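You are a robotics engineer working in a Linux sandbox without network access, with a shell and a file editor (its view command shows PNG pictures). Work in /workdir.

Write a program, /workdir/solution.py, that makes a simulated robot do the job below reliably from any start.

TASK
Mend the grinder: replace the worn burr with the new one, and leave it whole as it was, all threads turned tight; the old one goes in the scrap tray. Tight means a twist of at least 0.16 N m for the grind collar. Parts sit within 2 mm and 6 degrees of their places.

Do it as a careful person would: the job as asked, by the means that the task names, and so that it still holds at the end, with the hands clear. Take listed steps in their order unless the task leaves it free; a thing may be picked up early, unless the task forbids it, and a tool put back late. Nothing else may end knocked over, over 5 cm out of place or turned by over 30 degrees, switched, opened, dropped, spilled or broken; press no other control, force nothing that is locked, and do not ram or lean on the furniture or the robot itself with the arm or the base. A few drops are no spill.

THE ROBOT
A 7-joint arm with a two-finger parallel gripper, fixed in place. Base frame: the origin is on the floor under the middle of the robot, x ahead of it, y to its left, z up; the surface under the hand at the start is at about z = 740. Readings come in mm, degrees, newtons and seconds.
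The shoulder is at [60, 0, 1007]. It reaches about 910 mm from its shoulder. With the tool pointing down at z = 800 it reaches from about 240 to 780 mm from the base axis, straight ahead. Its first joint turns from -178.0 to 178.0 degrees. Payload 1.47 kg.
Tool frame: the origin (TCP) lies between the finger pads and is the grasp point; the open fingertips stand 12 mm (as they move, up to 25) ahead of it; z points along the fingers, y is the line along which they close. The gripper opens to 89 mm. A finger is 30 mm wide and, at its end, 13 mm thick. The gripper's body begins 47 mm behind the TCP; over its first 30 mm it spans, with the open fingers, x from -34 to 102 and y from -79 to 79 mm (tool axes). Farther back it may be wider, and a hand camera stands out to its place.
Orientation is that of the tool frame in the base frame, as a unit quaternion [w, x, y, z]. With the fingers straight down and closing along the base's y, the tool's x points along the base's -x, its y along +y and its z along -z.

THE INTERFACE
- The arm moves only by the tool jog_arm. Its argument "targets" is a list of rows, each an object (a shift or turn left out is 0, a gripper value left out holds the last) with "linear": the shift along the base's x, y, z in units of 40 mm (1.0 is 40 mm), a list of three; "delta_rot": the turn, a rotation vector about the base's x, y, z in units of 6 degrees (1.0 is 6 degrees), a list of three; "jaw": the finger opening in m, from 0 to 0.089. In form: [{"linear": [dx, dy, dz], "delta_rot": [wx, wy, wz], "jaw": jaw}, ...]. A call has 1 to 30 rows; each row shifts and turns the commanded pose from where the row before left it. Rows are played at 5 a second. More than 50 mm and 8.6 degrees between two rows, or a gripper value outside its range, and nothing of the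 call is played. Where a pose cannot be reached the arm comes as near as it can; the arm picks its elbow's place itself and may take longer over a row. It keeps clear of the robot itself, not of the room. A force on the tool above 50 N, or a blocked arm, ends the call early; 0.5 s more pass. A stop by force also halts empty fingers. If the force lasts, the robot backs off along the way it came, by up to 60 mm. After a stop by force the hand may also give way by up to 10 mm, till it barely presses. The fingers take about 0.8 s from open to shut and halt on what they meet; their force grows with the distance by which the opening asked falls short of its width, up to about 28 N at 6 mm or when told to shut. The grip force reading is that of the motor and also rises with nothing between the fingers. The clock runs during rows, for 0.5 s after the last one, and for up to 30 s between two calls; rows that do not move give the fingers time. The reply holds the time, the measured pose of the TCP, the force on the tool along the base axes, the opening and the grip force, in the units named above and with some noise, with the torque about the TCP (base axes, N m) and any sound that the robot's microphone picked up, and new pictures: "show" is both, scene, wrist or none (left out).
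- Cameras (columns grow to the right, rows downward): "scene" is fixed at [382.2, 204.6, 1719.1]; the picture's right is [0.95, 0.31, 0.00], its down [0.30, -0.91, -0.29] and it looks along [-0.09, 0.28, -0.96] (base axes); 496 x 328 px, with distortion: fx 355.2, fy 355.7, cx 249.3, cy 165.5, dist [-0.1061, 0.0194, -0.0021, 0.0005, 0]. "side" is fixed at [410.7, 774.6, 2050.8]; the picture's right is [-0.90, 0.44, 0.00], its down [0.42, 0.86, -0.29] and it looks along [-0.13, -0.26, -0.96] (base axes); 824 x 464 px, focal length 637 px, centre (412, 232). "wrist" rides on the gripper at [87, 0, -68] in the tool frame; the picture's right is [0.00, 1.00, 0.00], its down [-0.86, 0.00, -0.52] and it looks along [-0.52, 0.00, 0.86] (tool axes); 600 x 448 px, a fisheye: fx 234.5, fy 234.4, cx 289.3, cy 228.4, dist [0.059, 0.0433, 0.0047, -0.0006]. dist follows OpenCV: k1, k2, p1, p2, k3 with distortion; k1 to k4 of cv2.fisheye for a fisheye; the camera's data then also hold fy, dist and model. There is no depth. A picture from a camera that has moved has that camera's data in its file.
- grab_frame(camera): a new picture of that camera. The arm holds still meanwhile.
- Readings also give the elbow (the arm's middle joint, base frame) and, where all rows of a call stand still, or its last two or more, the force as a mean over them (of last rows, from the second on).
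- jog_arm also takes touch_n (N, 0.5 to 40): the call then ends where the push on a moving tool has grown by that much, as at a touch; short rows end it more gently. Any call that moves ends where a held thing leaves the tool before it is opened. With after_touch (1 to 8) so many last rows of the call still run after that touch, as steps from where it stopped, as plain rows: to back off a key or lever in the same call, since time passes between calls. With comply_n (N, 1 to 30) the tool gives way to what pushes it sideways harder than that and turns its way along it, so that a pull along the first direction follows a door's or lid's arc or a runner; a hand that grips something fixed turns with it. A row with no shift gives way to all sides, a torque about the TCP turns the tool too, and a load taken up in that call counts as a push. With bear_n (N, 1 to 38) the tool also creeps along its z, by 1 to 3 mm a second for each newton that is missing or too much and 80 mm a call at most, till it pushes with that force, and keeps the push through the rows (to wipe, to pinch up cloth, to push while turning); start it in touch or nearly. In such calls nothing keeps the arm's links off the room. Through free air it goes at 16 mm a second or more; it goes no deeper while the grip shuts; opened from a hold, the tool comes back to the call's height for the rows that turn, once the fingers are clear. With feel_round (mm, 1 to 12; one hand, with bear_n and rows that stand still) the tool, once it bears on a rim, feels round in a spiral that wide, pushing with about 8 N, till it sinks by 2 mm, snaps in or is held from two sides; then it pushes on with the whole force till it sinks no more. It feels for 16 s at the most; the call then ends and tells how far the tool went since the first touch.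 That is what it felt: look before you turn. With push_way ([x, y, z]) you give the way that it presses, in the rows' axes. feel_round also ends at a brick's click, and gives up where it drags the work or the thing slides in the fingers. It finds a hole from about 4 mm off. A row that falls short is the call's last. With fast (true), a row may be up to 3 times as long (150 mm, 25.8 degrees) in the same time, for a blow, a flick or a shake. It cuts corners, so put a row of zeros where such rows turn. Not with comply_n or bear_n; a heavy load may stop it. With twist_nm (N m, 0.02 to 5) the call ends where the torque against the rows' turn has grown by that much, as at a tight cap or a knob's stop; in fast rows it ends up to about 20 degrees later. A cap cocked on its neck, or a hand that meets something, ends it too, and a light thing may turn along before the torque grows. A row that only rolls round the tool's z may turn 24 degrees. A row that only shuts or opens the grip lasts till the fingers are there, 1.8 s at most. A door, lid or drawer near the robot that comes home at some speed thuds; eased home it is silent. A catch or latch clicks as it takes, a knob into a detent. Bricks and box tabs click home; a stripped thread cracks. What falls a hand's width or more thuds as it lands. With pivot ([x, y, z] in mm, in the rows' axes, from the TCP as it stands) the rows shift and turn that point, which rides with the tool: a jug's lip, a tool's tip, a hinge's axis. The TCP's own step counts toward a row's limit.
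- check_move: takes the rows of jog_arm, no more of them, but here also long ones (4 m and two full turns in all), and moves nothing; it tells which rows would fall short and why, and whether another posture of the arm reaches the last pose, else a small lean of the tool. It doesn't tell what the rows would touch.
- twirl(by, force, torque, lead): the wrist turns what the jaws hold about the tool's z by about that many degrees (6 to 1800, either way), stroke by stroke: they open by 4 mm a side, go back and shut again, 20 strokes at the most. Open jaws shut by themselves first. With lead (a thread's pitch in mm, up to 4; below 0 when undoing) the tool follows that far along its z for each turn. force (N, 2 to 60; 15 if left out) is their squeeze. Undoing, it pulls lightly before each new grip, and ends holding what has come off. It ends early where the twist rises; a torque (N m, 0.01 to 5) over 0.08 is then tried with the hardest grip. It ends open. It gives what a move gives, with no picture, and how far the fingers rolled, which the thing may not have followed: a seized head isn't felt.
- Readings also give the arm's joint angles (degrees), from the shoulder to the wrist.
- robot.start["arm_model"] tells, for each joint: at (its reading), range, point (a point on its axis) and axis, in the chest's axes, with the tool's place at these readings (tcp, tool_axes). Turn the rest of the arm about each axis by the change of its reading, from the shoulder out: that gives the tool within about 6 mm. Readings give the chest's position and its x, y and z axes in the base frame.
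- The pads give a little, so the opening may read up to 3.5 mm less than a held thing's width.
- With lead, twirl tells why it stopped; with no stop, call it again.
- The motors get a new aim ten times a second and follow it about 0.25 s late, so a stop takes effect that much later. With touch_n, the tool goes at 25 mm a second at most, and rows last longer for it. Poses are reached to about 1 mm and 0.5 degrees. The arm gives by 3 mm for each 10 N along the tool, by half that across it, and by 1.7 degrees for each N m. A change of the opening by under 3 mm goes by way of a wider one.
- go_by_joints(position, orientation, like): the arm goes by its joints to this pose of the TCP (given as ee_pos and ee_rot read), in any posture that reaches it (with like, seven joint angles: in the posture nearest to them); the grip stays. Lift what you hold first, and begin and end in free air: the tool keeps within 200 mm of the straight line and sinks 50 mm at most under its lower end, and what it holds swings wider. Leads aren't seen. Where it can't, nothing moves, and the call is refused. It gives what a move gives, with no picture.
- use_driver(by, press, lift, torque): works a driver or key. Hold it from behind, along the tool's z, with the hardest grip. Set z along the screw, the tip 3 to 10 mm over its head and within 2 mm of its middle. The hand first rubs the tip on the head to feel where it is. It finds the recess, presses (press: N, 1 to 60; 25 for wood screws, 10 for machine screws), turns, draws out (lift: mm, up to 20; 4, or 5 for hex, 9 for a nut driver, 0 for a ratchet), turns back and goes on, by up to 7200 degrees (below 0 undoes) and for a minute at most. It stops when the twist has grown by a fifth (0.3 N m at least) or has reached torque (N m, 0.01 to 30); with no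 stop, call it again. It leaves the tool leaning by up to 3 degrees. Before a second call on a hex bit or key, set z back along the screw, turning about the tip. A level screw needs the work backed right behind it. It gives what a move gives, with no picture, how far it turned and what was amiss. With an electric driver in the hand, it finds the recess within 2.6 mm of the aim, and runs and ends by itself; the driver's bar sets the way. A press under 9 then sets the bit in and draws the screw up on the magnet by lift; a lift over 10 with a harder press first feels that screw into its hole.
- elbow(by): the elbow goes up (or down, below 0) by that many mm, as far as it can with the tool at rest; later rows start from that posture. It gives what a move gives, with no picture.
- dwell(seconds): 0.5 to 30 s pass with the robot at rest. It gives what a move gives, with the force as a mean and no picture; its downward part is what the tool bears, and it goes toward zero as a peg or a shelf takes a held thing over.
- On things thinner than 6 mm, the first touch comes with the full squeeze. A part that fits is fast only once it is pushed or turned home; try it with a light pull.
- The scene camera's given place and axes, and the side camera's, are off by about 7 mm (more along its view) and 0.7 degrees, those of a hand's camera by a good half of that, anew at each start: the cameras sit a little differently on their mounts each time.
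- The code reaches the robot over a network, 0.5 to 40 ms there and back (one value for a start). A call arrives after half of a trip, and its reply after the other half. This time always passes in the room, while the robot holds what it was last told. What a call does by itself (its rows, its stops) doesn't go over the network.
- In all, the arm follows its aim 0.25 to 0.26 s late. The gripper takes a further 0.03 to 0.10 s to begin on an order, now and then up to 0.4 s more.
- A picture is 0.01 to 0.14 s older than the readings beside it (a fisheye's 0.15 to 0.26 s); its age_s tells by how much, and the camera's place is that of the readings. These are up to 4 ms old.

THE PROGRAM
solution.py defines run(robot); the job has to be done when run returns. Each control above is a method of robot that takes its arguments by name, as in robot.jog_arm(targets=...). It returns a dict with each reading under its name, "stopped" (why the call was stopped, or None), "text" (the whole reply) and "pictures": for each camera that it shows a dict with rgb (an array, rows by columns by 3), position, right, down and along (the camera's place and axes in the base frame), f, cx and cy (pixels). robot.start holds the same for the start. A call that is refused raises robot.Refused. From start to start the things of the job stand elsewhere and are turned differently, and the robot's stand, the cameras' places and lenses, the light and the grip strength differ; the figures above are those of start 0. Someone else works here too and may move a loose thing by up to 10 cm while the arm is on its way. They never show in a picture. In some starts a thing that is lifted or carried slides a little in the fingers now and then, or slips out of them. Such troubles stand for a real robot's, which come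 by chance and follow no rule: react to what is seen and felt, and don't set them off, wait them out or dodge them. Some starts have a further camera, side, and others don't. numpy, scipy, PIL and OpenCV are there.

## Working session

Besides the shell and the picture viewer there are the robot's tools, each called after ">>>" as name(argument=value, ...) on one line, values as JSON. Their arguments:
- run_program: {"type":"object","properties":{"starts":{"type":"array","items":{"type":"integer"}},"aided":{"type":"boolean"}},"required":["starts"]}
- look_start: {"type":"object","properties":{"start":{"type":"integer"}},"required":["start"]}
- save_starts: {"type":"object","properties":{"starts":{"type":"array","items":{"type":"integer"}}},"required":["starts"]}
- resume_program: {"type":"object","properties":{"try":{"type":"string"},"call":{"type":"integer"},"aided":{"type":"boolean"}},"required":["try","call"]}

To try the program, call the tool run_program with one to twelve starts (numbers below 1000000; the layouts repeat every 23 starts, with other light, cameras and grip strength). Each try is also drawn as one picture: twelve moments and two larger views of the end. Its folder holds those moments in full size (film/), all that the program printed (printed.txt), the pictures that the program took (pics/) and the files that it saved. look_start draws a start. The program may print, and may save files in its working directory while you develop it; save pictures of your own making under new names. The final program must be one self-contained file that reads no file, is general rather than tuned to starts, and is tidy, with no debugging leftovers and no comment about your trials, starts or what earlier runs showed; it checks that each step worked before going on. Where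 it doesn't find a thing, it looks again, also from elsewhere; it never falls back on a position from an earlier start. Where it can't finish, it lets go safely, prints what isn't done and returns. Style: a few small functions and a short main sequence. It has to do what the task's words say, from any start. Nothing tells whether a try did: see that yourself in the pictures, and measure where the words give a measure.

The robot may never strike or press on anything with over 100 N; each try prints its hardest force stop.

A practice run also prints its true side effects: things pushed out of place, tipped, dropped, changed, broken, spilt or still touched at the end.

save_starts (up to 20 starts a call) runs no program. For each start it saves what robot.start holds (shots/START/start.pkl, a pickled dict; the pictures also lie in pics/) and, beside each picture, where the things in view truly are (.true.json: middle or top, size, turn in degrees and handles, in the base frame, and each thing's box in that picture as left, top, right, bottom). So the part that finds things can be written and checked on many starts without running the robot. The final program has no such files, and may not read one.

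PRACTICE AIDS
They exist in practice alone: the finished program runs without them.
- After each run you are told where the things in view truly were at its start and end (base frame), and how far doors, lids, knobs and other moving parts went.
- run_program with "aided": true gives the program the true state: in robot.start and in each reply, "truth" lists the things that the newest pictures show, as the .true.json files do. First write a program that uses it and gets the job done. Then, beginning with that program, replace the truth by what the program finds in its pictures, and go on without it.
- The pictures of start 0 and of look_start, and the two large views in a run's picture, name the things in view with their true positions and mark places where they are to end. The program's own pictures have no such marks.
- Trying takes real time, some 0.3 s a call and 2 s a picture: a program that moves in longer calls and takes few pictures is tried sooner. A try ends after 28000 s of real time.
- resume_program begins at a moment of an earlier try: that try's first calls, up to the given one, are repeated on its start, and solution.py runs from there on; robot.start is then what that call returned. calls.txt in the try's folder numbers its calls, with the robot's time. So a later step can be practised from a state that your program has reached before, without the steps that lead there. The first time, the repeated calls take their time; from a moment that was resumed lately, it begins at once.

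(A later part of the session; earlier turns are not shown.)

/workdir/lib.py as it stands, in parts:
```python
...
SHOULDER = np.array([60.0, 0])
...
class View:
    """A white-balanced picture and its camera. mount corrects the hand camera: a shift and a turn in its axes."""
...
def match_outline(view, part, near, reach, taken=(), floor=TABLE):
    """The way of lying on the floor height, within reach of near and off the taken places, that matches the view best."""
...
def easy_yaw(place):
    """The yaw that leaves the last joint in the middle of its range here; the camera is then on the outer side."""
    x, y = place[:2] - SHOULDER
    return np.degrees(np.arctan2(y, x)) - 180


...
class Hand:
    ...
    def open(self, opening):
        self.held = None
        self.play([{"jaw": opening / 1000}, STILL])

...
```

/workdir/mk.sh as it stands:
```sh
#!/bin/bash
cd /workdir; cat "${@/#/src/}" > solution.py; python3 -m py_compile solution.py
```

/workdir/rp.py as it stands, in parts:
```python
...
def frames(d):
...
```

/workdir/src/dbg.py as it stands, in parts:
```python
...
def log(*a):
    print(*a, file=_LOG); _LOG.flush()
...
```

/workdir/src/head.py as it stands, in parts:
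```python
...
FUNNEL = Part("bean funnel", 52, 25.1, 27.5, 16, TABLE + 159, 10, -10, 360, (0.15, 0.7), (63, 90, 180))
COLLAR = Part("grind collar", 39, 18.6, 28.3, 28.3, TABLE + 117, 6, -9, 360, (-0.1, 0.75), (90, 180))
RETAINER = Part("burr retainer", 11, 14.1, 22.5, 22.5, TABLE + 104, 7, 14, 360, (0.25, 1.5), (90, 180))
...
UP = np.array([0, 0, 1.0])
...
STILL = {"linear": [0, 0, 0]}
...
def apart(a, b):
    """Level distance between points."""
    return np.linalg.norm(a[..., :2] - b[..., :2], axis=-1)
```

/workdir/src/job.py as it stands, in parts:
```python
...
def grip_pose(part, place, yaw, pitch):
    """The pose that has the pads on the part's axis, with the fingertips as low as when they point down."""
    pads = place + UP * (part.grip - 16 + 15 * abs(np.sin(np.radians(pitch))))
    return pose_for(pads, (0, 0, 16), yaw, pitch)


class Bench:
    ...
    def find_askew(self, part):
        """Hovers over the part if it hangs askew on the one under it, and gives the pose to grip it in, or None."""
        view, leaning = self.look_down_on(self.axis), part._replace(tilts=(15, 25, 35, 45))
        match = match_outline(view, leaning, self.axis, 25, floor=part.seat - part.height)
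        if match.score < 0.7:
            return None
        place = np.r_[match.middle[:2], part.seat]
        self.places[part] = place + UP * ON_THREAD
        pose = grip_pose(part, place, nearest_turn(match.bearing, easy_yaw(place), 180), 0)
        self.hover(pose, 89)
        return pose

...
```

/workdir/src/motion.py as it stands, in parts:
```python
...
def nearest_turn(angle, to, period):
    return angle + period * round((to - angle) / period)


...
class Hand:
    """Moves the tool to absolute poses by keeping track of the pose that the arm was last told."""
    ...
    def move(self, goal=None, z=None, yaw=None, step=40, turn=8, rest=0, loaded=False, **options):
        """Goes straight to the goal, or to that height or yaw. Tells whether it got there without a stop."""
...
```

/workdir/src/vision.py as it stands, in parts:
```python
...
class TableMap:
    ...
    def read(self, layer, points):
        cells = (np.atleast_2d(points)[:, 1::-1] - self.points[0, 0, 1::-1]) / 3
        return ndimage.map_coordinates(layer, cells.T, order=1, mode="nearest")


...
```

```bash
cd /workdir; python3 rep.py 038 | cut -c1-300; grep -n "arm was blocked\|leant on" runs/038*/log.txt | cut -c1-300; d=runs/038_start23; n=$(grep -n "slipped out" $d/log.txt | head -1 | cut -d: -f1); sed -n "$((n-40)),$((n+10))p" $d/log.txt | cut -c1-220
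```

```text
038_start23 calls 983 ax[0.2 0.  0. ] nocross@63 sv368 sv432 err retainer[ 3.2  9.  -8. ]@452 
     !!452 put_on burr retainer : burr retainer does not sit right sv464 sv528 err retainer[ 2.2  9.  -8. ]@548 
     !!557 lift burr retainer : burr retainer slipped out of fingers sv570 sv634 err retainer[-2.8  8.  -4. ]@654 
     !!663 lift burr retainer : burr retainer slipped out of fingers sv676 sv740 err retainer[ 0.2  8.  -4. ]@760 
     !!769 lift burr retainer : burr retainer slipped out of fingers sv782 sv846 err retainer[ -5.8   8.  -10. ]@866 
     !!874 lift burr retainer : burr retainer slipped out of fingers sv887 sv951 err retainer[-10.8   2.   -9. ]@971 
     !!979 put_down  : burr retainer slipped out of fingers CRASH | <run_path>.Trouble: the burr r
038_start27 calls 553 ax[-0.   0.1  0. ] sv310 
     !!348 put_on burr retainer : burr retainer does not sit right twist 0.28 | done 0.28
038_start30 calls 766 ax[ 0.2 -0.   0. ] sv348 sv420 err retainer[  4.2 -10.   -6. ]@440 
     !!440 put_on burr retainer : burr retainer does not sit right sv452 sv524 err retainer[ 4.2 -9.  -6. ]@544 
     !!555 put_down  : something is under burr retainer 
     !!565 put_down  : something is under burr retainer notbare@574 notbare@579 twist 0.29 | done 0.29
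038_start34 calls 1138 ax[0.3 0.1 0. ] nocross@352 sv352 nocross@380 nocross@396 nocross@412 nocross@458 nocross@474 nocross@498 sv498 tumbled burr retainer 0.75 [ 34.7 498.  745.5] 180 0 true [34.0, 499.0, 745.0] 180@547 
     !!595 put_on burr retainer : burr retainer does not sit right notbare@603 notbare@608 notbare@613 notbare@618 sv707 sv779 err collar[  0.2   0.3 -15. ]@799 
     !!799 tighten  : grind collar does not sit right sv811 
     !!863 find grind collar : hand's way is blocked or out of reach sv875 sv939 err collar[  0.3   0.3 -15. ]@959 twist 0.29 | done 0.29
038_start38 calls 1091 ax[ 0.2 -0.2  0. ] sv319 sv413 err retainer[10.2  1.8 -7. ]@433 
     !!433 put_on burr retainer : burr retainer does not sit right sv445 sv539 err retainer[ 9.1  0.8 -7. ]@559 
     !!570 put_down  : something is under burr retainer 
     !!580 put_down  : something is under burr retainer notbare@589 sv692 sv786 err collar[  1.2  -1.1 -21. ]@806 
     !!806 tighten  : grind collar does not sit right sv818 sv910 err collar[  0.2  -1.1 -21. ]@930 twist 0.29 | done 0.29
038_start41 calls 788 ax[0.1 0.1 0. ] sv384 sv444 err retainer[ -9.9   2.1 -10. ]@464 
     !!464 put_on burr retainer : burr retainer does not sit right sv476 sv540 err retainer[ -8.8   4.1 -10. ]@560 
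     !!569 put_down  : something is under burr retainer 
     !!579 put_down  : something is under burr retainer notbare@588 twist 0.31 | done 0.31
runs/038_start34/log.txt:1128:#863 jog_arm n=5  t=894.9 p=[73.9, 392.6, 914.4] a=[-91.6, 0.2, 0.2] j7=-20.7 F=[0.1, 0.0, -0.5] T=[0.01, -0.01, -0.03] w=89.0 stopped in row 5: the arm was blocked (arm near the robot's body); the commanded pose is now the measured one
#526 jog_arm n=3  t=513.7 p=[195.5, 447.6, 905.1] a=[-106.7, -0.1, -0.2] j7=3.7 F=[0.7, 1.0, -0.3] T=[-0.04, -0.01, 0.01] w=88.7 
#527 jog_arm n=2  t=514.6 p=[195.6, 447.1, 904.9] a=[-106.7, -0.0, -0.3] j7=3.5 F=[0.12, -0.12, -0.08] T=[-0.02, -0.02, 0.01] w=88.7 
#528 grab_frame n=0 {'camera': 'wrist'}
   .. find_face burr retainer [220.2 530.  844. ] 26 -> None
   .. find_face burr retainer [220.2 530.  856. ] 26 -> None
   .. find_face burr retainer [220.2 530.  751. ] 130 -> None
>> survey  
#529 check_move n=3 
#530 jog_arm n=14  t=518.5 p=[222.4, 529.0, 1047.3] a=[143.3, -0.1, -0.2] j7=116.8 F=[-0.7, 0.3, 0.7] T=[0.04, 0.05, 0.01] w=88.7 
#531 jog_arm n=2  t=519.4 p=[222.0, 529.0, 1047.8] a=[143.3, -0.1, -0.2] j7=116.9 F=[0.0, 0.11, 0.02] T=[0.01, 0.01, -0.03] w=88.7 
#532 grab_frame n=0 {'camera': 'wrist'}
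#533 check_move n=3 
#534 jog_arm n=14  t=522.9 p=[220.2, 528.7, 1049.7] a=[-106.7, 0.1, 0.1] j7=12.6 F=[-0.5, 0.0, 0.1] T=[-0.01, -0.02, 0.01] w=88.7 
#535 jog_arm n=2  t=523.8 p=[220.4, 528.8, 1049.7] a=[-106.8, 0.1, -0.1] j7=12.8 F=[-0.4, -0.33, -0.11] T=[0.0, 0.0, 0.0] w=88.7 
#536 grab_frame n=0 {'camera': 'wrist'}
#537 check_move n=3 
#538 jog_arm n=14  t=527.3 p=[221.0, 528.5, 1050.0] a=[3.3, 0.1, 0.0] j7=-89.2 F=[0.1, 0.2, 0.1] T=[0.01, 0.01, 0.01] w=88.7 
#539 jog_arm n=2  t=528.2 p=[221.0, 528.5, 1049.9] a=[3.3, 0.1, 0.1] j7=-89.2 F=[-0.14, -0.18, 0.12] T=[0.02, -0.04, -0.02] w=88.7 
#540 grab_frame n=0 {'camera': 'wrist'}
>> find_askew burr retainer 
#541 check_move n=3 
#542 jog_arm n=14  t=532.1 p=[194.6, 445.4, 903.2] a=[-106.8, -0.1, -0.2] j7=7.4 F=[-0.8, 0.4, -0.9] T=[-0.01, -0.01, -0.01] w=88.7 
#543 jog_arm n=2  t=533.1 p=[194.8, 445.7, 903.4] a=[-106.7, 0.0, -0.3] j7=7.4 F=[0.07, -0.01, -0.26] T=[0.01, 0.03, 0.01] w=88.7 
#544 grab_frame n=0 {'camera': 'wrist'}
   .. match_outline burr retainer [220.2 530.  899. ] 25 -> 0.75 [215.2 524.  852.8] 45 20
#545 jog_arm n=2  t=537.3 p=[194.8, 445.7, 903.4] a=[-106.7, -0.1, -0.2] j7=7.4 F=[-0.14, 0.15, -0.04] T=[-0.03, 0.0, 0.0] w=88.7 
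#546 jog_arm n=7  t=539.3 p=[215.7, 523.3, 903.1] a=[-160.1, 0.1, -0.1] j7=67.7 F=[0.7, 0.5, -0.5] T=[-0.01, 0.03, 0.0] w=88.7 
#547 jog_arm n=2  t=540.2 p=[217.5, 523.2, 933.8] a=[-160.0, 0.3, -0.2] j7=65.9 F=[-0.4, 0.3, -0.5] T=[0.02, -0.01, 0.01] w=88.7 
#548 jog_arm n=1 {'touch_n': 6} t=542.0 p=[215.5, 523.7, 903.3] a=[-160.0, 0.1, -0.1] j7=68.2 F=[0.0, 0.7, 0.4] T=[-0.01, 0.03, -0.02] w=88.7 
== found burr retainer [215.2 524.  852. ] err (array([ 2.2,  9. , -8. ]), 'yaw', -7.0, 'tilt', 45, 'call', 544) facing 0.2 pose [-160.    0.]
>> lift burr retainer 
#549 jog_arm n=9 {'touch_n': 6} t=544.3 p=[215.9, 523.8, 860.0] a=[-160.0, 0.1, -0.1] j7=70.3 F=[-0.4, -0.2, -0.1] T=[0.0, -0.01, 0.02] w=88.7 
#550 jog_arm n=1  t=545.0 p=[215.7, 523.8, 858.0] a=[-160.0, 0.2, -0.1] j7=70.4 F=[0.6, -0.1, 0.1] T=[0.01, 0.02, 0.0] w=88.7 
#551 jog_arm n=1  t=545.8 p=[215.7, 523.8, 857.8] a=[-160.0, 0.1, -0.1] j7=70.4 F=[-0.4, 0.1, -0.1] T=[-0.02, 0.04, -0.02] w=88.7 
#552 jog_arm n=1  t=546.5 p=[215.8, 524.0, 858.0] a=[-160.0, -0.2, 0.1] j7=70.1 F=[-0.3, -0.3, 0.1] T=[0.05, 0.01, 0.0] w=88.7 
#553 jog_arm n=1  t=547.2 p=[215.8, 523.8, 857.8] a=[-160.0, -0.2, 0.1] j7=70.1 F=[-0.2, -0.2, -0.1] T=[-0.01, 0.0, -0.02] w=88.7 
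#554 jog_arm n=1  t=548.0 p=[215.3, 524.7, 857.8] a=[-160.0, -0.2, 0.1] j7=70.2 F=[0.1, 0.6, -0.8] T=[-0.02, -0.01, -0.03] w=88.7 
#555 jog_arm n=1  t=548.7 p=[215.1, 524.5, 857.6] a=[-160.0, 0.1, -0.1] j7=70.5 F=[0.0, -0.3, 0.5] T=[0.01, 0.01, -0.02] w=88.7 
#556 jog_arm n=3  t=554.7 p=[215.8, 522.8, 861.2] a=[-160.2, 0.1, 0.6] j7=70.7 F=[0.57, -5.07, 5.59] T=[-0.35, -0.15, 0.0] w=45.2 
#557 jog_arm n=6 {'touch_n': 15} t=556.4 p=[214.6, 524.6, 883.5] a=[-160.1, -0.0, 0.2] j7=69.2 F=[0.0, -0.1, 0.7] T=[-0.01, 0.0, 0.01] w=0.0 
!! TROUBLE in lift burr retainer : the burr retainer slipped out of the fingers
>> let_go  burr retainer
>> release  burr retainer
#558 jog_arm n=2  t=557.9 p=[214.7, 524.5, 883.4] a=[-160.1, -0.0, 0.2] j7=69.2 F=[-0.06, -0.07, 0.07] T=[-0.01, 0.0, -0.03] w=64.7 
#559 jog_arm n=4  t=559.3 p=[214.7, 523.9, 914.4] a=[-160.2, -0.0, 0.2] j7=67.6 F=[0.5, 0.4, 0.2] T=[0.04, 0.02, 0.03] w=64.7 
#560 jog_arm n=2 {'touch_n': 15} t=560.3 p=[215.0, 524.2, 926.8] a=[-160.2, -0.0, 0.2] j7=67.0 F=[-1.1, -0.7, -0.4] T=[0.0, 0.0, 0.01] w=64.7 
#561 jog_arm n=1  t=561.0 p=[214.9, 524.4, 926.6] a=[-160.1, -0.0, 0.2] j7=67.0 F=[-0.2, 0.0, 0.2] T=[-0.01, 0.02, -0.01] w=64.7 
>> put_on burr retainer 
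>> uncover_and_check burr retainer 
>> take_off burr retainer 
>> free_place burr retainer 
```

```bash
cd /workdir; sed -n '/^#845 /,/^#872 /p' runs/038_start34/log.txt | grep jog_arm | grep -v "n=2 " | cut -c1-130; cat > t33.py <<'E'
from lib import *
import rp, glob, re, sys
from multiprocessing import Pool
np.set_printoptions(suppress=True,precision=1)
P={p.name:p for p in (FUNNEL,COLLAR,RETAINER)}
def job(d):
    try: F,mount,axis=rp.frames(d)
    except Exception: return []
    if axis is None: return []
    out=[]; seen=set()
    for n in F:
        try: c=F[n]
        except Exception: break
        tr=c['truth']
        cock=[k for k,t in tr.items() if k in P and apart(np.array(t['centre'],float),axis)<25 and t['centre'][2]>815 and t['tilt']>8]
        if not cock: continue
        v=View(c,mount)
        if apart(v.origin,axis)>15 or v.origin[2]>1060: continue
        for p in [P[k] for k in cock]:
            key=(p.name,*tr[p.name]['centre'])
            if key in seen: continue
            seen.add(key); r=[]
            for drop in (0,8,17):
                m=match_outline(v,p._replace(tilts=(15,25,35,45)),axis,25,(),p.seat-p.height-drop)
                r+=[round(m.score,2),m.middle-np.r_[axis[:2],0],m.tilt,m.bearing,'|']
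            t=np.array(tr[p.name]['centre'])-np.r_[axis[:2],0]
            out.append((p.name,d[5:],n,*r,t,tr[p.name]['tilt'],round(np.degrees(np.arctan2(t[1],t[0]))%360)))
    return out
if __name__=='__main__':
    R=sum(Pool(4).map(job,['runs/034_start27']+sorted(glob.glob('runs/03[568]_*'))),[])
    for r in sorted(R,key=lambda r:r[0]): print(*r)
E
cat src/head.py src/vision.py src/motion.py src/job.py > lib.py; time python3 t33.py
```

```text
#845 jog_arm n=3  t=881.1 p=[286.5, 454.7, 917.1] a=[-116.2, 0.2, -0.0] j7=-17.7 F=[0.3, -0.5, -0.2] T=[0.04, -0.01, 0.01] w=89.0 
#853 jog_arm n=10  t=887.1 p=[332.0, 215.9, 914.4] a=[-141.4, 0.4, -0.4] j7=-23.0 F=[-1.1, 0.1, -0.2] T=[-0.01, 0.02, -0.01] w=89.
#859 jog_arm n=9  t=891.9 p=[173.9, 397.1, 915.0] a=[-105.7, 0.1, -0.1] j7=-22.2 F=[0.0, 0.0, 0.0] T=[-0.02, 0.01, 0.0] w=89.0 
#863 jog_arm n=5  t=894.9 p=[73.9, 392.6, 914.4] a=[-91.6, 0.2, 0.2] j7=-20.7 F=[0.1, 0.0, -0.5] T=[0.01, -0.01, -0.03] w=89.0 sto
#865 jog_arm n=1 {'touch_n': 15} t=896.5 p=[73.7, 392.9, 916.5] a=[-91.6, 0.2, 0.1] j7=-20.6 F=[0.0, -0.1, 0.1] T=[-0.01, 0.0, -0.
#866 jog_arm n=1  t=897.3 p=[73.7, 393.0, 916.4] a=[-91.6, 0.2, 0.1] j7=-20.6 F=[-0.8, -0.8, 0.3] T=[0.02, -0.02, 0.0] w=89.0 
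#869 jog_arm n=6  t=899.0 p=[226.5, 348.8, 921.2] a=[-115.5, -0.4, -0.1] j7=-16.7 F=[0.4, -0.6, -0.2] T=[0.0, 0.0, -0.03] w=89.0 
bean funnel 035_start23 573 0.88 [  7.3  14.9 876.7] 45 210 | 0.93 [  0.7   4.5 869.3] 25 90 | 0.87 [ -3.   17.7 860.3] 25 330 | [  0.9   3.  879. ] 25 74
bean funnel 035_start34 716 0.91 [  7.5  14.8 877.5] 35 210 | 0.94 [  6.6  14.9 869.3] 25 210 | 0.9 [ -4.6  15.9 860.3] 25 350 | [  0.7   2.9 879. ] 23 76
burr retainer 034_start27 382 0.79 [  2.    5.  852.8] 45 220 | 0.75 [ -2.    7.2 842.4] 35 310 | 0.78 [ -1.    9.2 833.4] 35 190 | [ -0.  13. 836.] 46 90
burr retainer 036_start27 326 0.81 [ -6.   -2.  852.8] 45 50 | 0.78 [-10.   -0.9 839.5] 25 60 | 0.79 [-12.    1.  835.8] 45 0 | [-15.   1. 836.] 45 176
burr retainer 036_start30 344 0.8 [ -5.   -4.  852.8] 45 80 | 0.78 [ -8.   -4.1 839.5] 25 310 | 0.77 [-11.   -6.  835.8] 45 20 | [-13.1  -7.  836. ] 45 208
burr retainer 036_start41 435 0.77 [ -5.   -5.  852.8] 45 90 | 0.77 [ -9.   -3.9 842.4] 35 310 | 0.78 [-13.   -7.  835.8] 45 10 | [-15.2  -7.  836. ] 44 205
burr retainer 038_start23 368 0.81 [ -2.   -7.  852.8] 45 130 | 0.78 [ -5.   -9.  842.4] 35 350 | 0.81 [ -6.  -12.  835.8] 45 70 | [ -7.2 -15.  836. ] 45 244
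burr retainer 038_start23 570 0.72 [  0.2  -9.  850.4] 35 50 | 0.74 [ -3.  -10.  844.8] 45 220 | 0.73 [  6.  -14.  835.8] 45 110 | [  4.8 -16.  836. ] 44 287
burr retainer 038_start23 740 0.79 [  0.   -6.  852.8] 45 140 | 0.77 [ -1.8  -9.2 836.1] 15 150 | 0.78 [  0.   -8.  835.8] 45 10 | [ -3.2 -14.  836. ] 46 257
burr retainer 038_start23 846 0.77 [ -1.   -5.  852.8] 45 60 | 0.77 [  3.3  -9.2 839.5] 25 50 | 0.79 [  5.4  -9.1 830.5] 25 50 | [  5.8 -13.  836. ] 47 294
burr retainer 038_start23 887 0.76 [  5.   -3.  852.8] 45 120 | 0.76 [  9.9  -0.4 836.1] 15 150 | 0.77 [  9.    1.  835.8] 45 120 | [ 15.8  -2.  836. ] 45 353
burr retainer 038_start30 348 0.83 [  1.    6.  852.8] 45 220 | 0.79 [ -1.1   8.9 842.4] 35 340 | 0.82 [ -2.   11.  835.8] 45 270 | [ -2.2  14.  836. ] 45 99
burr retainer 038_start38 319 0.79 [ -7.   -1.  852.8] 45 310 | 0.79 [ -9.   -2.  844.8] 45 310 | 0.77 [ -9.   -4.  835.8] 45 310 | [-15.2  -2.8 836. ] 45 191
burr retainer 038_start41 384 0.81 [  6.   -3.9 850.4] 35 170 | 0.8 [  9.   -2.9 842.4] 35 230 | 0.77 [  8.    0.2 833.4] 35 240 | [ 14.9  -6.1 836. ] 45 338
grind collar 034_start27 599 0.89 [  4.6  -7.8 847.6] 25 190 | 0.79 [  4.5  -9.6 842.2] 35 190 | 0.73 [ -4.9 -10.8 827.2] 15 60 | [  1.  -3. 856.] 20 288
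grind collar 035_start27 377 0.88 [  8.6   0.6 847.6] 25 0 | 0.91 [ 15.5  -1.1 836.2] 15 100 | 0.81 [ 16.2  -0.3 830.6] 25 90 | [  8.1  -0.1 848. ] 21 359
grind collar 035_start38 365 0.88 [ 10.7  -2.  847.6] 25 350 | 0.86 [ 11.6  -2.  842.2] 35 350 | 0.84 [ 21.1  -1.  830.6] 25 270 | [ 10.9  -1.9 850. ] 29 350
grind collar 035_start38 876 0.88 [ 10.   -2.8 847.6] 25 340 | 0.74 [ 10.6  -4.6 843.8] 45 120 | 0.76 [ 20.   -2.  827.2] 15 20 | [  9.9  -2.9 849. ] 27 344
grind collar 038_start34 707 0.89 [ -0.3   9.7 847.6] 25 90 | 0.89 [  0.5  10.6 842.2] 35 90 | 0.83 [ -0.3  19.2 830.6] 25 350 | [ -0.3   9.9 849. ] 28 92
grind collar 038_start38 692 0.89 [ -3.1  12.5 847.6] 25 100 | 0.91 [ -3.1  14.2 842.2] 35 100 | 0.74 [ -1.2   8.6 834.8] 45 100 | [ -3.2  14.2 850. ] 36 103
real	2m34.436s
user	4m34.548s
sys	0m9.210s
```

```bash
cd /workdir; cat > t34.py <<'E'
from lib import *
import glob,re,ast,sys
for d in sorted(sum((glob.glob(f'runs/{b}_*') for b in sys.argv[1:]),[])):
    o=[]
    for l in open(d+'/log.txt'):
        if l.startswith('#') and 'jog_arm' in l:
            p=np.array(ast.literal_eval(re.search(r'p=(\[.*?\])',l)[1])); a=ast.literal_eval(re.search(r'a=(\[.*?\])',l)[1]); j=float(re.search(r'j7=(\S+)',l)[1])
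            if abs(a[1])<3: o.append((int(l.split()[0][1:]),(j-(easy_yaw(p)-a[0])+180)%360-180,apart(p,SHOULDER),easy_yaw(p)+180))
    o=np.array(o); ch=np.array_split(o,22)
    print(d[5:].ljust(13),' '.join(f'{c[abs(c[:,1]).argmax(),1]:4.0f}' for c in ch),' rmin',round(o[:,2].min()),'azmax',round(o[:,3].max()))
E
python3 t34.py 028 032 033 034 038
```

```text
028_start80      1   -3   -3    8   12   11   20   20    6    4    7    7    3    2    4   13   13    4    5    2    1   -0  rmin 328 azmax 98
028_start85      2    7    2   -3    3    3   -7  -14   24   21   16  -17   -4   -9   21  -10    4   -9    3    3   -5   -3  rmin 276 azmax 102
028_start86     -6  -23   10  -10    7   25   17  -13  -13  -21  -33  -32  -14  -13  -14   24  -15    2    4   -7    8   -7  rmin 194 azmax 99
028_start87      7   -2   -2    7   -6   16   17   12   10   10   10   11   10   11   11   12   17   19   19    5   12    5  rmin 395 azmax 87
028_start88     -2   -5   -1    1    7    8    9    4    5    4    3    3    6    8    4    6    5    6    6   -1   -2   -2  rmin 418 azmax 89
028_start89     -4    6    5    6   14   15   14    7    8    7    5    6   10   14   14   11   17   20   21    5   13    5  rmin 356 azmax 93
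028_start90     -6    6    4    4   20   20   25   18   12   11    9   12   18   17   17   27   25   26   25    7    7    7  rmin 360 azmax 94
028_start91     -3   -8   -2   -2   10   10   12    6    2    2    2   -4   -4    3    3    8    8    8    9   -7   -2   -3  rmin 378 azmax 89
028_start92     -5   -7   -2    2   -6   11   14    8    2    3    3    2    2    6   11   14   12   13   13   -3    5    1  rmin 369 azmax 95
028_start93     -2    2   -5    9    3   14   23   18    7    8    8   -9    6   -8   12   23   22   10   12    3    8   -4  rmin 236 azmax 98
028_start94     -3  -21    9   11   28   28   32  -15  -15  -21   25   10   11  -15   23   23  -10  -37  -37   24   24  -18  rmin 249 azmax 87
028_start95     -2   -4    7    9   14   14   19   12   19    6   10    9   14   24   17   18   -9   11   11   -4    8   -3  rmin 388 azmax 110
032_start109    -7  -27   12  -16   31   31   22  -24  -21   24   14   39   55   56   59   59   57   55   55   55   58   58  rmin 195 azmax 112
032_start92     -5   -8    2   12   13    3    4   -2    9    7   13    9    6    5    8   10    6   15   11    7    9   17  rmin 353 azmax 111
033_start109   -27  -15   33   32  -15   13   48   52  -25  -26   26   25   25   52   54   56   55   46   54   55   55   55  rmin 134 azmax 131
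033_start90      7    4   13   13   11    9   20   25   28   34   24   30   23   19  -19   18    4    7   12  -29   27   21  rmin 238 azmax 123
033_start96      2   -6   12   15    6   13   16    7    4    8   -3   10   11   18    7    3    6   -7   -6   24   30   20  rmin 237 azmax 124
034_start23    -10  -12   -7   -4  -12  -12    9    5   -4   -6   -1   -1   -3    2    3    8   10   -8   -8   -8   -3   -3  rmin 368 azmax 100
034_start25     -3  -23   12   -9   34   32   32  -16  -15  -24   26   11  -14  -15   24   24  -10  -38  -38  -37   24  -18  rmin 248 azmax 88
034_start27      8   19   21   15   10   15  -22  -22   16   12   31   29   30   29   35  -19  -28   31  -28  -32  -32  -32  rmin 237 azmax 119
034_start28      2    6   -1   -2    4    5   13    9    2   -5   -5    4   -7   10   17   21    7  -13    6    5   -5   -3  rmin 341 azmax 92
034_start30     -2    4   -3    3   -5   14   18   23   26   24   20   19   17   28   31  -23   23  -13   12    4    4   -3  rmin 294 azmax 83
034_start31     -4    4   -6    8  -18   35   35   35  -29  -27  -23  -23   17   27   27  -27  -24   10   10  -12    6   -5  rmin 316 azmax 94
034_start34     -1    9    4    3    4    5   12    6   -2   -1   -1   -3    3   -7   -2    2    2   -7   -7   -7  -10    9  rmin 328 azmax 98
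034_start35     -0   -2    8    7   16   20   24   31   29   21   24   24   33   27   19   33   30   19   20    8   13   -4  rmin 359 azmax 103
034_start38      6    5    5   13   21   21   19   10   16   10   11   12   11   18   19   16   17   18   18    4   11    4  rmin 442 azmax 113
034_start39     -8  -10   15   15   -6   10    2   -8  -12   23  -12  -18   19   19   -9    7   -9    3    3   -5    4   -3  rmin 228 azmax 114
034_start41    -11   -6   -8   -8  -14  -15  -15    6   -1    2    2   -3    2    2   -1   -1    6  -14  -13   -5   -5   -5  rmin 403 azmax 90
034_start45      6   -3    6    6   18   20   23   23   29   16   17   15   16   30   16   25   24   26   26   12   15    8  rmin 406 azmax 96
038_start23    -10  -10    2   10   13    5    3    3    9    8   11   15   21   26   34   34   31   31   31   31   33   32  rmin 371 azmax 95
038_start27      8   -3    4   19   20   21   16   14   11   10   16   10   10   11   14   13   20   20   21   20    5    4  rmin 388 azmax 100
038_start30     -2    4    2   12   23   23   13   14   15   15  -14  -26  -33   34   32  -19  -18  -17   36   37   36   14  rmin 283 azmax 82
038_start34      8    4    5   12   -3   -4   -8    7    9   11  -17  -21    9   10  -13  -23   23   23  -27   32   32   16  rmin 296 azmax 114
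038_start38     -6   12   21   21   22   13   24  -24   -4  -11  -11   -9    4    5   11   11   11   11    2  -12  -12   -5  rmin 232 azmax 115
038_start41    -11   -9   -8  -16  -15   -4    2   -3    2    5   -2    6    7   13   13    6   14    9   17   17   10   10  rmin 296 azmax 92
```

```bash
cd /workdir; python3 - <<'E'
p='src/job.py'; s=open(p).read()
def rep(a,b):
    global s
    assert s.count(a)==1,(a,s.count(a))
    s=s.replace(a,b)
rep('''        pose = grip_pose(part, place, nearest_turn(match.bearing, easy_yaw(place), 180), 0)
''','''        x, y, _ = place - self.axis
        pose = grip_pose(part, place - 2 * UP, nearest_turn(np.degrees(np.arctan2(y, x)), easy_yaw(place), 180), 0)
''')
open(p,'w').write(s)
E
cat > src/x7.py <<'E'

def run(robot):
    np.set_printoptions(suppress=True, precision=1)
    class R:
        start = robot.jog_arm(targets=[STILL])
        jog_arm = robot.jog_arm; check_move = robot.check_move
    h = Hand(R)
    def show(tag): print(tag, h.pose, h.reply['joint angles'], h.reply['elbow'], h.reply['stopped'], [l for l in h.reply['text'].split('\n') if 'leant' in l or 'elbow ' in l])
    show('start')
    goal = np.array([20, 390, 915, -84, 0, 0.])
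    h.move(goal, step=30); show('again')
    h.move(goal, step=30); show('again')
    h.move(goal, step=10); show('again slow')
    for by in (60, 60):
        try:
            h.reply = robot.elbow(by=by); show(('elbow', by))
        except robot.Refused as e: print('refused', e)
    h.move(goal, step=30); show('again')
    h.move(np.array([120, 480, 1050, -97, 0, 0.]), step=30); show('axis')
    h.reply = robot.elbow(by=60); show('elbow')
    h.move(goal, step=30); show('again')
E
./mk.sh head.py vision.py motion.py job.py x7.py
```

```text
(no output)
```

>>> resume_program(try="038_start34", call=863)

```text
start 34: the program ran to its end; ended at 918 s after 10 calls; force stops 0; side effects: none; picture: runs/039_start34/film.png
truly, at the start (base frame, mm): new burr middle [225.0, 383.0, 752.0], turned 51.0 degrees; bean funnel middle [120.0, 480.0, 873.0], turned 0.0 degrees; grind collar middle [120.0, 480.0, 837.0], turned 0.0 degrees; worn burr middle [120.0, 480.0, 828.0], turned 0.0 degrees; scrap tray top [295.0, 570.0, 744.0], turned 156.0 degrees
truly, at the end (base frame, mm): new burr middle [120.0, 481.0, 828.0], turned 0.0 degrees; burr retainer middle [42.0, 479.0, 748.0], turned 125.0 degrees; bean funnel middle [-11.0, 480.0, 766.0], turned 76.0 degrees; grind collar middle [120.0, 480.0, 842.0], turned 0.0 degrees; worn burr middle [298.0, 571.0, 756.0], turned -15.0 degrees; scrap tray top [295.0, 570.0, 744.0], turned 156.0 degrees; scrap tray middle [295.0, 570.0, 754.0], turned 156.0 degrees
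start [ 51.1 391.3 906.5 -88.3   0.1  -0.1] [-36.5, 16.6, 129.5, 138.4, -15.8, 53.3, 12.1] [127.1, 4.0, 1299.0] None []
again [ 18.1 391.  915.5 -84.1   0.1  -0.1] [-35.5, 16.0, 133.4, 137.3, -14.1, 54.6, 11.4] [119.7, 3.5, 1298.6] None []
again [ 18.5 391.7 915.4 -84.1   0.1  -0.2] [-35.4, 15.9, 133.2, 137.1, -13.9, 54.6, 11.2] [121.6, 5.8, 1299.4] None []
again slow [ 19.4 390.7 915.4 -84.2  -0.2   0.2] [-35.5, 15.9, 133.4, 137.1, -14.3, 55.0, 11.5] [121.6, 5.8, 1299.4] None []
('elbow', 60) [ 19.4 390.6 915.2 -84.2  -0.2   0.2] [-57.5, 12.0, 154.3, 137.4, -6.6, 53.9, 5.4] [86.2, 2.2, 1302.4] None []
('elbow', 60) [ 19.4 390.6 915.4 -84.2  -0.2   0.2] [-57.4, 12.1, 154.2, 137.4, -6.7, 53.9, 5.4] [86.2, 2.2, 1302.4] None []
again [ 19.4 390.6 915.4 -84.2  -0.2   0.2] [-57.4, 12.1, 154.2, 137.4, -6.7, 53.9, 5.4] [86.2, 2.2, 1302.4] None []
axis [ 122.   478.5 1051.4  -96.6    0.3   -0. ] [-59.2, -0.4, 141.6, 102.7, 0.3, 76.7, -0.9] [66.7, 54.9, 1299.1] None []
elbow [ 121.8  478.4 1051.3  -96.6    0.3   -0. ] [-59.2, -0.3, 141.7, 102.8, 0.2, 76.6, -0.8] [66.7, 54.9, 1299.1] None []
again [ 19.8 392.2 916.2 -84.    0.1  -0.1] [-52.7, 12.6, 149.5, 137.3, -7.8, 53.7, 6.0] [90.5, 2.3, 1304.4] None []
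```

```bash
cd /workdir; ./mk.sh head.py vision.py motion.py job.py ins.py dbg.py
```

```text
(no output)
```

>>> run_program(starts=[116,118,119,121,124,125,128,129,132,134,135,136], aided=true)

```text
start 116: the program ran to its end; ended at 556 s after 483 calls; force stops 0; side effects: none; picture: runs/040_start116/film.png
truly, at the start (base frame, mm): new burr middle [303.0, 312.0, 752.0], turned 171.0 degrees; bean funnel middle [120.0, 480.0, 873.0], turned 0.0 degrees; grind collar middle [120.0, 480.0, 837.0], turned 0.0 degrees; worn burr middle [120.0, 480.0, 828.0], turned 0.0 degrees; scrap tray top [295.0, 556.0, 744.0], turned -104.0 degrees
truly, at the end (base frame, mm): new burr middle [120.0, 480.0, 828.0], turned 180.0 degrees; burr retainer middle [120.0, 480.0, 838.0], turned 0.0 degrees; bean funnel middle [121.0, 480.0, 873.0], turned 0.0 degrees; grind collar middle [120.0, 480.0, 838.0], turned -10.0 degrees; worn burr middle [294.0, 556.0, 756.0], turned -58.0 degrees; scrap tray top [295.0, 556.0, 744.0], turned -104.0 degrees; scrap tray middle [295.0, 556.0, 754.0], turned -104.0 degrees; grinder leaflet middle [88.0, 824.0, 873.0], turned 4.0 degrees
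Trying again, as the worn burr slipped out of the fingers.
The grinder is mended, with its grind collar tightened to 0.27 N m.

start 118: the program ran to its end; ended at 574 s after 485 calls; force stops 0; side effects: none; picture: runs/040_start118/film.png
truly, at the start (base frame, mm): new burr middle [263.0, 431.0, 752.0], turned -94.0 degrees; bean funnel middle [120.0, 480.0, 873.0], turned 0.0 degrees; grind collar middle [120.0, 480.0, 837.0], turned 0.0 degrees; worn burr middle [120.0, 480.0, 828.0], turned 0.0 degrees; scrap tray top [286.0, 533.0, 744.0], turned 9.0 degrees; grinder leaflet middle [57.0, 780.0, 873.0], turned -13.0 degrees
truly, at the end (base frame, mm): new burr middle [121.0, 480.0, 828.0], turned 0.0 degrees; burr retainer middle [121.0, 480.0, 838.0], turned 0.0 degrees; bean funnel middle [119.0, 480.0, 873.0], turned -2.0 degrees; grind collar middle [120.0, 480.0, 838.0], turned 0.0 degrees; worn burr middle [285.0, 535.0, 756.0], turned -16.0 degrees; scrap tray top [286.0, 533.0, 744.0], turned 9.0 degrees; scrap tray middle [286.0, 533.0, 754.0], turned 9.0 degrees; grinder leaflet middle [57.0, 780.0, 873.0], turned -13.0 degrees
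The grinder is mended, with its grind collar tightened to 0.30 N m.

start 119: the program ran to its end; ended at 545 s after 486 calls; force stops 0; side effects: none; picture: runs/040_start119/film.png
truly, at the start (base frame, mm): new burr middle [79.0, 500.0, 752.0], turned 54.0 degrees; bean funnel middle [170.0, 530.0, 873.0], turned 0.0 degrees; grind collar middle [170.0, 530.0, 837.0], turned 0.0 degrees; worn burr middle [170.0, 530.0, 828.0], turned 0.0 degrees; scrap tray top [438.0, 511.0, 744.0], turned -142.0 degrees
truly, at the end (base frame, mm): new burr middle [170.0, 531.0, 828.0], turned 0.0 degrees; burr retainer middle [170.0, 531.0, 838.0], turned 0.0 degrees; bean funnel middle [170.0, 530.0, 873.0], turned 0.0 degrees; grind collar middle [170.0, 530.0, 838.0], turned 3.0 degrees; worn burr middle [438.0, 510.0, 756.0], turned 20.0 degrees; scrap tray top [438.0, 511.0, 744.0], turned -142.0 degrees; scrap tray middle [438.0, 511.0, 754.0], turned -142.0 degrees; grinder leaflet middle [106.0, 857.0, 873.0], turned -9.0 degrees
The grinder is mended, with its grind collar tightened to 0.28 N m.

start 121: the program ran to its end; ended at 549 s after 505 calls; force stops 0; side effects: none; picture: runs/040_start121/film.png
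truly, at the start (base frame, mm): new burr middle [329.0, 382.0, 752.0], turned -171.0 degrees; burr retainer middle [270.0, 480.0, 838.0], turned 0.0 degrees; bean funnel middle [270.0, 480.0, 873.0], turned 0.0 degrees; grind collar middle [270.0, 480.0, 837.0], turned 0.0 degrees; worn burr middle [270.0, 480.0, 828.0], turned 0.0 degrees; scrap tray top [488.0, 579.0, 744.0], turned 17.0 degrees
truly, at the end (base frame, mm): new burr middle [270.0, 480.0, 828.0], turned 0.0 degrees; burr retainer middle [271.0, 480.0, 838.0], turned -1.0 degrees; bean funnel middle [270.0, 480.0, 873.0], turned -1.0 degrees; grind collar middle [270.0, 480.0, 838.0], turned -1.0 degrees; worn burr middle [488.0, 579.0, 756.0], turned 1.0 degrees; scrap tray top [488.0, 579.0, 744.0], turned 17.0 degrees; grinder leaflet middle [146.0, 723.0, 873.0], turned 6.0 degrees; scrap tray middle [488.0, 579.0, 754.0], turned 17.0 degrees
The grinder is mended, with its grind collar tightened to 0.28 N m.

start 124: the program ran to its end; ended at 572 s after 506 calls; force stops 0; side effects: none; picture: runs/040_start124/film.png
truly, at the start (base frame, mm): new burr middle [401.0, 510.0, 752.0], turned -11.0 degrees; bean funnel middle [170.0, 530.0, 873.0], turned 0.0 degrees; grind collar middle [170.0, 530.0, 837.0], turned 0.0 degrees; worn burr middle [170.0, 530.0, 828.0], turned 0.0 degrees; scrap tray top [295.0, 689.0, 744.0], turned 18.0 degrees
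truly, at the end (base frame, mm): new burr middle [171.0, 530.0, 828.0], turned 0.0 degrees; bean funnel middle [170.0, 530.0, 873.0], turned 0.0 degrees; grind collar middle [170.0, 530.0, 838.0], turned -24.0 degrees; worn burr middle [296.0, 690.0, 756.0], turned -7.0 degrees; scrap tray top [295.0, 689.0, 744.0], turned 18.0 degrees; scrap tray middle [295.0, 689.0, 754.0], turned 18.0 degrees; grinder leaflet middle [211.0, 900.0, 873.0], turned 3.0 degrees
The grinder is mended, with its grind collar tightened to 0.29 N m.

start 125: the program ran to its end; ended at 596 s after 490 calls; force stops 0; side effects: none; picture: runs/040_start125/film.png
truly, at the start (base frame, mm): new burr middle [74.0, 591.0, 752.0], turned 105.0 degrees; bean funnel middle [170.0, 530.0, 873.0], turned 0.0 degrees; grind collar middle [170.0, 530.0, 837.0], turned 0.0 degrees; worn burr middle [170.0, 530.0, 828.0], turned 0.0 degrees; scrap tray top [324.0, 593.0, 744.0], turned -109.0 degrees
truly, at the end (base frame, mm): new burr middle [170.0, 530.0, 828.0], turned 1.0 degrees; bean funnel middle [170.0, 530.0, 873.0], turned 0.0 degrees; grind collar middle [170.0, 530.0, 838.0], turned 1.0 degrees; worn burr middle [323.0, 594.0, 756.0], turned -72.0 degrees; scrap tray top [324.0, 593.0, 744.0], turned -109.0 degrees; scrap tray middle [324.0, 593.0, 754.0], turned -109.0 degrees; grinder leaflet middle [102.0, 803.0, 873.0], turned 5.0 degrees
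Trying again, as the fingers missed the burr retainer.
The grinder is mended, with its grind collar tightened to 0.27 N m.

start 128: the program ran to its end; ended at 560 s after 490 calls; force stops 0; side effects: none; picture: runs/040_start128/film.png
truly, at the start (base frame, mm): new burr middle [274.0, 521.0, 752.0], turned -167.0 degrees; bean funnel middle [220.0, 630.0, 873.0], turned 0.0 degrees; grind collar middle [220.0, 630.0, 837.0], turned 0.0 degrees; worn burr middle [220.0, 630.0, 828.0], turned 0.0 degrees; scrap tray top [402.0, 619.0, 744.0], turned 120.0 degrees
truly, at the end (base frame, mm): new burr middle [221.0, 630.0, 828.0], turned 0.0 degrees; burr retainer middle [220.0, 630.0, 838.0], turned 0.0 degrees; bean funnel middle [220.0, 630.0, 873.0], turned 4.0 degrees; grind collar middle [220.0, 630.0, 838.0], turned -12.0 degrees; worn burr middle [403.0, 619.0, 756.0], turned -15.0 degrees; scrap tray top [403.0, 619.0, 744.0], turned 120.0 degrees; grinder leaflet middle [309.0, 870.0, 873.0], turned -17.0 degrees; scrap tray middle [403.0, 619.0, 754.0], turned 120.0 degrees
The grinder is mended, with its grind collar tightened to 0.28 N m.

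start 129: the program ran to its end; ended at 550 s after 511 calls; force stops 0; side effects: none; picture: runs/040_start129/film.png
truly, at the start (base frame, mm): new burr middle [3.0, 528.0, 752.0], turned -110.0 degrees; bean funnel middle [120.0, 530.0, 873.0], turned 0.0 degrees; grind collar middle [120.0, 530.0, 837.0], turned 0.0 degrees; worn burr middle [120.0, 530.0, 828.0], turned 0.0 degrees; scrap tray top [359.0, 568.0, 744.0], turned 15.0 degrees
truly, at the end (base frame, mm): new burr middle [120.0, 530.0, 828.0], turned -180.0 degrees; burr retainer middle [120.0, 530.0, 838.0], turned 0.0 degrees; bean funnel middle [119.0, 530.0, 873.0], turned 0.0 degrees; grind collar middle [120.0, 530.0, 838.0], turned 2.0 degrees; worn burr middle [360.0, 569.0, 756.0], turned -7.0 degrees; scrap tray top [359.0, 568.0, 744.0], turned 15.0 degrees; scrap tray middle [359.0, 568.0, 754.0], turned 15.0 degrees; grinder leaflet middle [105.0, 868.0, 873.0], turned -3.0 degrees
The grinder is mended, with its grind collar tightened to 0.28 N m.

start 132: the program ran to its end; ended at 549 s after 459 calls; force stops 0; side effects: none; picture: runs/040_start132/film.png
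truly, at the start (base frame, mm): new burr middle [84.0, 282.0, 752.0], turned -79.0 degrees; bean funnel middle [120.0, 430.0, 873.0], turned 0.0 degrees; grind collar middle [120.0, 430.0, 837.0], turned 0.0 degrees; worn burr middle [120.0, 430.0, 828.0], turned 0.0 degrees; scrap tray top [283.0, 485.0, 744.0], turned -14.0 degrees
truly, at the end (base frame, mm): new burr middle [120.0, 430.0, 828.0], turned 0.0 degrees; bean funnel middle [120.0, 431.0, 873.0], turned 0.0 degrees; grind collar middle [120.0, 430.0, 838.0], turned 2.0 degrees; worn burr middle [282.0, 485.0, 756.0], turned -17.0 degrees; scrap tray top [283.0, 485.0, 744.0], turned -14.0 degrees; scrap tray middle [283.0, 485.0, 754.0], turned -14.0 degrees; grinder leaflet middle [185.0, 790.0, 873.0], turned 2.0 degrees
The grinder is mended, with its grind collar tightened to 0.28 N m.

start 134: the program ran to its end; ended at 551 s after 499 calls; force stops 0; side effects: none; picture: runs/040_start134/film.png
truly, at the start (base frame, mm): new burr middle [363.0, 418.0, 752.0], turned 13.0 degrees; bean funnel middle [220.0, 480.0, 873.0], turned 0.0 degrees; grind collar middle [220.0, 480.0, 837.0], turned 0.0 degrees; worn burr middle [220.0, 480.0, 828.0], turned 0.0 degrees; scrap tray top [390.0, 646.0, 744.0], turned -10.0 degrees
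truly, at the end (base frame, mm): new burr middle [220.0, 480.0, 828.0], turned 1.0 degrees; bean funnel middle [220.0, 480.0, 873.0], turned 1.0 degrees; grind collar middle [220.0, 480.0, 838.0], turned -9.0 degrees; worn burr middle [391.0, 645.0, 756.0], turned -5.0 degrees; scrap tray top [390.0, 646.0, 744.0], turned -10.0 degrees; scrap tray middle [390.0, 646.0, 754.0], turned -10.0 degrees; grinder leaflet middle [247.0, 838.0, 873.0], turned -1.0 degrees
The grinder is mended, with its grind collar tightened to 0.27 N m.

start 135: the program ran to its end; ended at 578 s after 513 calls; force stops 0; side effects: none; picture: runs/040_start135/film.png
truly, at the start (base frame, mm): new burr middle [209.0, 421.0, 752.0], turned -107.0 degrees; bean funnel middle [170.0, 530.0, 873.0], turned 0.0 degrees; grind collar middle [170.0, 530.0, 837.0], turned 0.0 degrees; worn burr middle [170.0, 530.0, 828.0], turned 0.0 degrees; scrap tray top [350.0, 469.0, 744.0], turned -84.0 degrees
truly, at the end (base frame, mm): new burr middle [170.0, 530.0, 828.0], turned 0.0 degrees; burr retainer middle [171.0, 530.0, 838.0], turned 0.0 degrees; bean funnel middle [170.0, 530.0, 873.0], turned 0.0 degrees; grind collar middle [170.0, 530.0, 838.0], turned 0.0 degrees; worn burr middle [349.0, 469.0, 756.0], turned -35.0 degrees; scrap tray top [350.0, 469.0, 744.0], turned -84.0 degrees; scrap tray middle [350.0, 469.0, 754.0], turned -84.0 degrees; grinder leaflet middle [247.0, 888.0, 873.0], turned 4.0 degrees
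The grinder is mended, with its grind collar tightened to 0.30 N m.

start 136: the program ran to its end; ended at 547 s after 441 calls; force stops 0; side effects: none; picture: runs/040_start136/film.png
truly, at the start (base frame, mm): new burr middle [186.0, 433.0, 752.0], turned -128.0 degrees; bean funnel middle [170.0, 530.0, 873.0], turned 0.0 degrees; grind collar middle [170.0, 530.0, 837.0], turned 0.0 degrees; worn burr middle [170.0, 530.0, 828.0], turned 0.0 degrees; scrap tray top [437.0, 601.0, 744.0], turned -138.0 degrees
truly, at the end (base frame, mm): new burr middle [170.0, 530.0, 828.0], turned 179.0 degrees; burr retainer middle [170.0, 530.0, 838.0], turned 0.0 degrees; bean funnel middle [171.0, 530.0, 873.0], turned 0.0 degrees; grind collar middle [170.0, 530.0, 838.0], turned -1.0 degrees; worn burr middle [437.0, 601.0, 756.0], turned 24.0 degrees; scrap tray top [437.0, 601.0, 744.0], turned -138.0 degrees; scrap tray middle [437.0, 601.0, 754.0], turned -138.0 degrees; grinder leaflet middle [245.0, 883.0, 873.0], turned 7.0 degrees
The grinder is mended, with its grind collar tightened to 0.27 N m.
```

```bash
cd /workdir; for s in 124 128 116 134 118 119 135; do echo == $s; grep "^== found grind collar" runs/040_start$s/log.txt | sed -E "s/.*collar (\[[^]]*\]).*'yaw', ([-0-9.]+), .*'call', ([0-9]+)\) facing ([-0-9.]+).*/\1 yaw \2 facing \4 @\3/" | tr '\n' ';' | tr -s ' '; echo; done; d=runs/040_start124; n=$(grep -n "^>> unscrew" $d/log.txt | head -1 | cut -d: -f1); sed -n "$n,+40p" $d/log.txt | grep "n=2[0-9]\|touch\|^>>" | cut -c1-170
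```

```text
== 124
[170.4 529.9 857. ] yaw 0.0 facing 0.0 @128;[298.1 494.7 779. ] yaw -169.0 facing 910.2 @169;[298. 494.6 779. ] yaw -169.0 facing 910.2 @365;[169.9 529.9 861.5] yaw -5.0 facing 1074.7 @403;[170.3 529.9 857. ] yaw -24.0 facing -23.9 @460;
== 128
[220. 630.3 857. ] yaw 0.0 facing 0.0 @111;[ 5.3 685.2 779. ] yaw 27.0 facing 1105.3 @175;[ 5.2 685.2 779. ] yaw 27.0 facing 1105.3 @378;[219.8 629.8 861.2] yaw -4.0 facing 1075.0 @409;[219.9 630.2 857. ] yaw -12.0 facing -12.9 @453;
== 116
[120.3 479.9 857. ] yaw 0.0 facing 0.0 @129;[245.9 408. 779. ] yaw 11.0 facing 1089.7 @177;[246. 408.1 779. ] yaw 11.0 facing 1089.7 @376;[120.1 479.8 861.2] yaw -4.0 facing 1074.9 @402;[120.1 479.7 857. ] yaw -10.0 facing -12.6 @440;
== 134
[220. 479.8 857. ] yaw 0.0 facing 0.0 @114;[417.7 497.5 779. ] yaw 26.0 facing 1105.0 @163;[417.8 497.4 779. ] yaw 26.0 facing 1105.0 @376;[220.2 480.1 861.5] yaw -2.0 facing 1075.1 @407;[220. 480. 857.] yaw -9.0 facing -12.4 @455;
== 118
[120.3 480.4 857. ] yaw 0.0 facing 0.0 @116;[-21.1 588.2 779. ] yaw 56.0 facing 1134.8 @172;[-20.9 588.3 779. ] yaw 56.0 facing 1134.8 @348;[120.4 480.2 860.8] yaw -4.0 facing 1075.1 @382;[120.2 480. 857. ] yaw 0.0 facing -2.3 @427;
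== 119
[170.2 529.9 857. ] yaw 0.0 facing 0.0 @106;[ 45.1 602.3 779. ] yaw 10.0 facing 1090.0 @161;[ 44.9 602.2 779. ] yaw 10.0 facing 1090.0 @362;[170. 529.8 861.8] yaw -3.0 facing 1075.4 @390;[170.1 529.8 857. ] yaw 3.0 facing 3.1 @443;
== 135
[169.8 530. 857. ] yaw 0.0 facing 0.0 @122;[295.8 603.1 779. ] yaw -109.0 facing 970.5 @176;[295.9 602.9 779. ] yaw -109.0 facing 970.5 @380;[169.6 530. 862. ] yaw -4.0 facing 1075.0 @408;[170. 530. 857.] yaw 0.0 facing -2.0 @463;
>> unscrew  
#132 jog_arm n=26 {'twist_nm': 0.9} t=132.6 p=[170.5, 530.2, 848.9] a=[38.5, 0.0, 0.0] j7=-126.2 F=[2.83, 2.56, -0.03] T=[-0.08, -0.03, -0.05] w=57.7 
#137 jog_arm n=26 {'twist_nm': 0.9} t=144.8 p=[170.4, 530.0, 849.0] a=[38.4, -0.1, 0.3] j7=-126.3 F=[0.69, -0.22, 2.67] T=[0.0, -0.02, 0.03] w=57.4 
#142 jog_arm n=26 {'twist_nm': 0.9} t=157.1 p=[170.1, 529.8, 848.8] a=[38.5, -0.2, 0.2] j7=-126.1 F=[-1.68, -1.95, 0.36] T=[0.01, 0.01, -0.03] w=58.2 
#147 jog_arm n=26 {'twist_nm': 0.9} t=169.3 p=[170.1, 529.9, 849.3] a=[38.8, 0.0, -0.1] j7=-126.5 F=[0.12, 0.4, 2.87] T=[-0.05, 0.01, 0.03] w=57.3 
#148 jog_arm n=4 {'touch_n': 8} t=170.7 p=[170.4, 529.5, 858.3] a=[38.5, 0.0, -0.1] j7=-126.7 F=[-1.0, -0.4, -1.0] T=[-0.02, 0.02, 0.02] w=57.3 
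#149 jog_arm n=6 {'touch_n': 15} t=172.4 p=[170.7, 529.8, 884.0] a=[38.5, 0.0, -0.1] j7=-128.0 F=[0.7, -0.2, 0.0] T=[0.01, 0.01, -0.01] w=57.3 
>> put_down  grind collar
#152 jog_arm n=27  t=179.2 p=[297.5, 495.4, 907.0] a=[-171.3, 0.0, -0.2] j7=58.2 F=[0.3, 0.3, -0.2] T=[0.01, -0.01, 0.03] w=57.3 
#154 jog_arm n=5 {'touch_n': 4} t=182.1 p=[297.3, 494.1, 780.1] a=[-171.3, 0.0, -0.2] j7=58.9 F=[0.0, -0.5, -1.9] T=[-0.03, 0.0, -0.04] w=57.3 
#155 jog_arm n=7 {'touch_n': 3} t=183.9 p=[297.6, 494.8, 766.9] a=[-171.3, 0.0, -0.2] j7=59.1 F=[0.2, -0.5, -0.3] T=[0.03, 0.01, 0.0] w=57.3 stopped in row 7: the force o
>> release  grind collar
>> find grind collar 
#167 jog_arm n=1 {'touch_n': 6} t=198.0 p=[297.7, 495.4, 814.6] a=[133.2, -0.1, 0.2] j7=112.3 F=[0.0, -0.1, -0.8] T=[-0.01, -0.01, 0.0] w=76.4 
```

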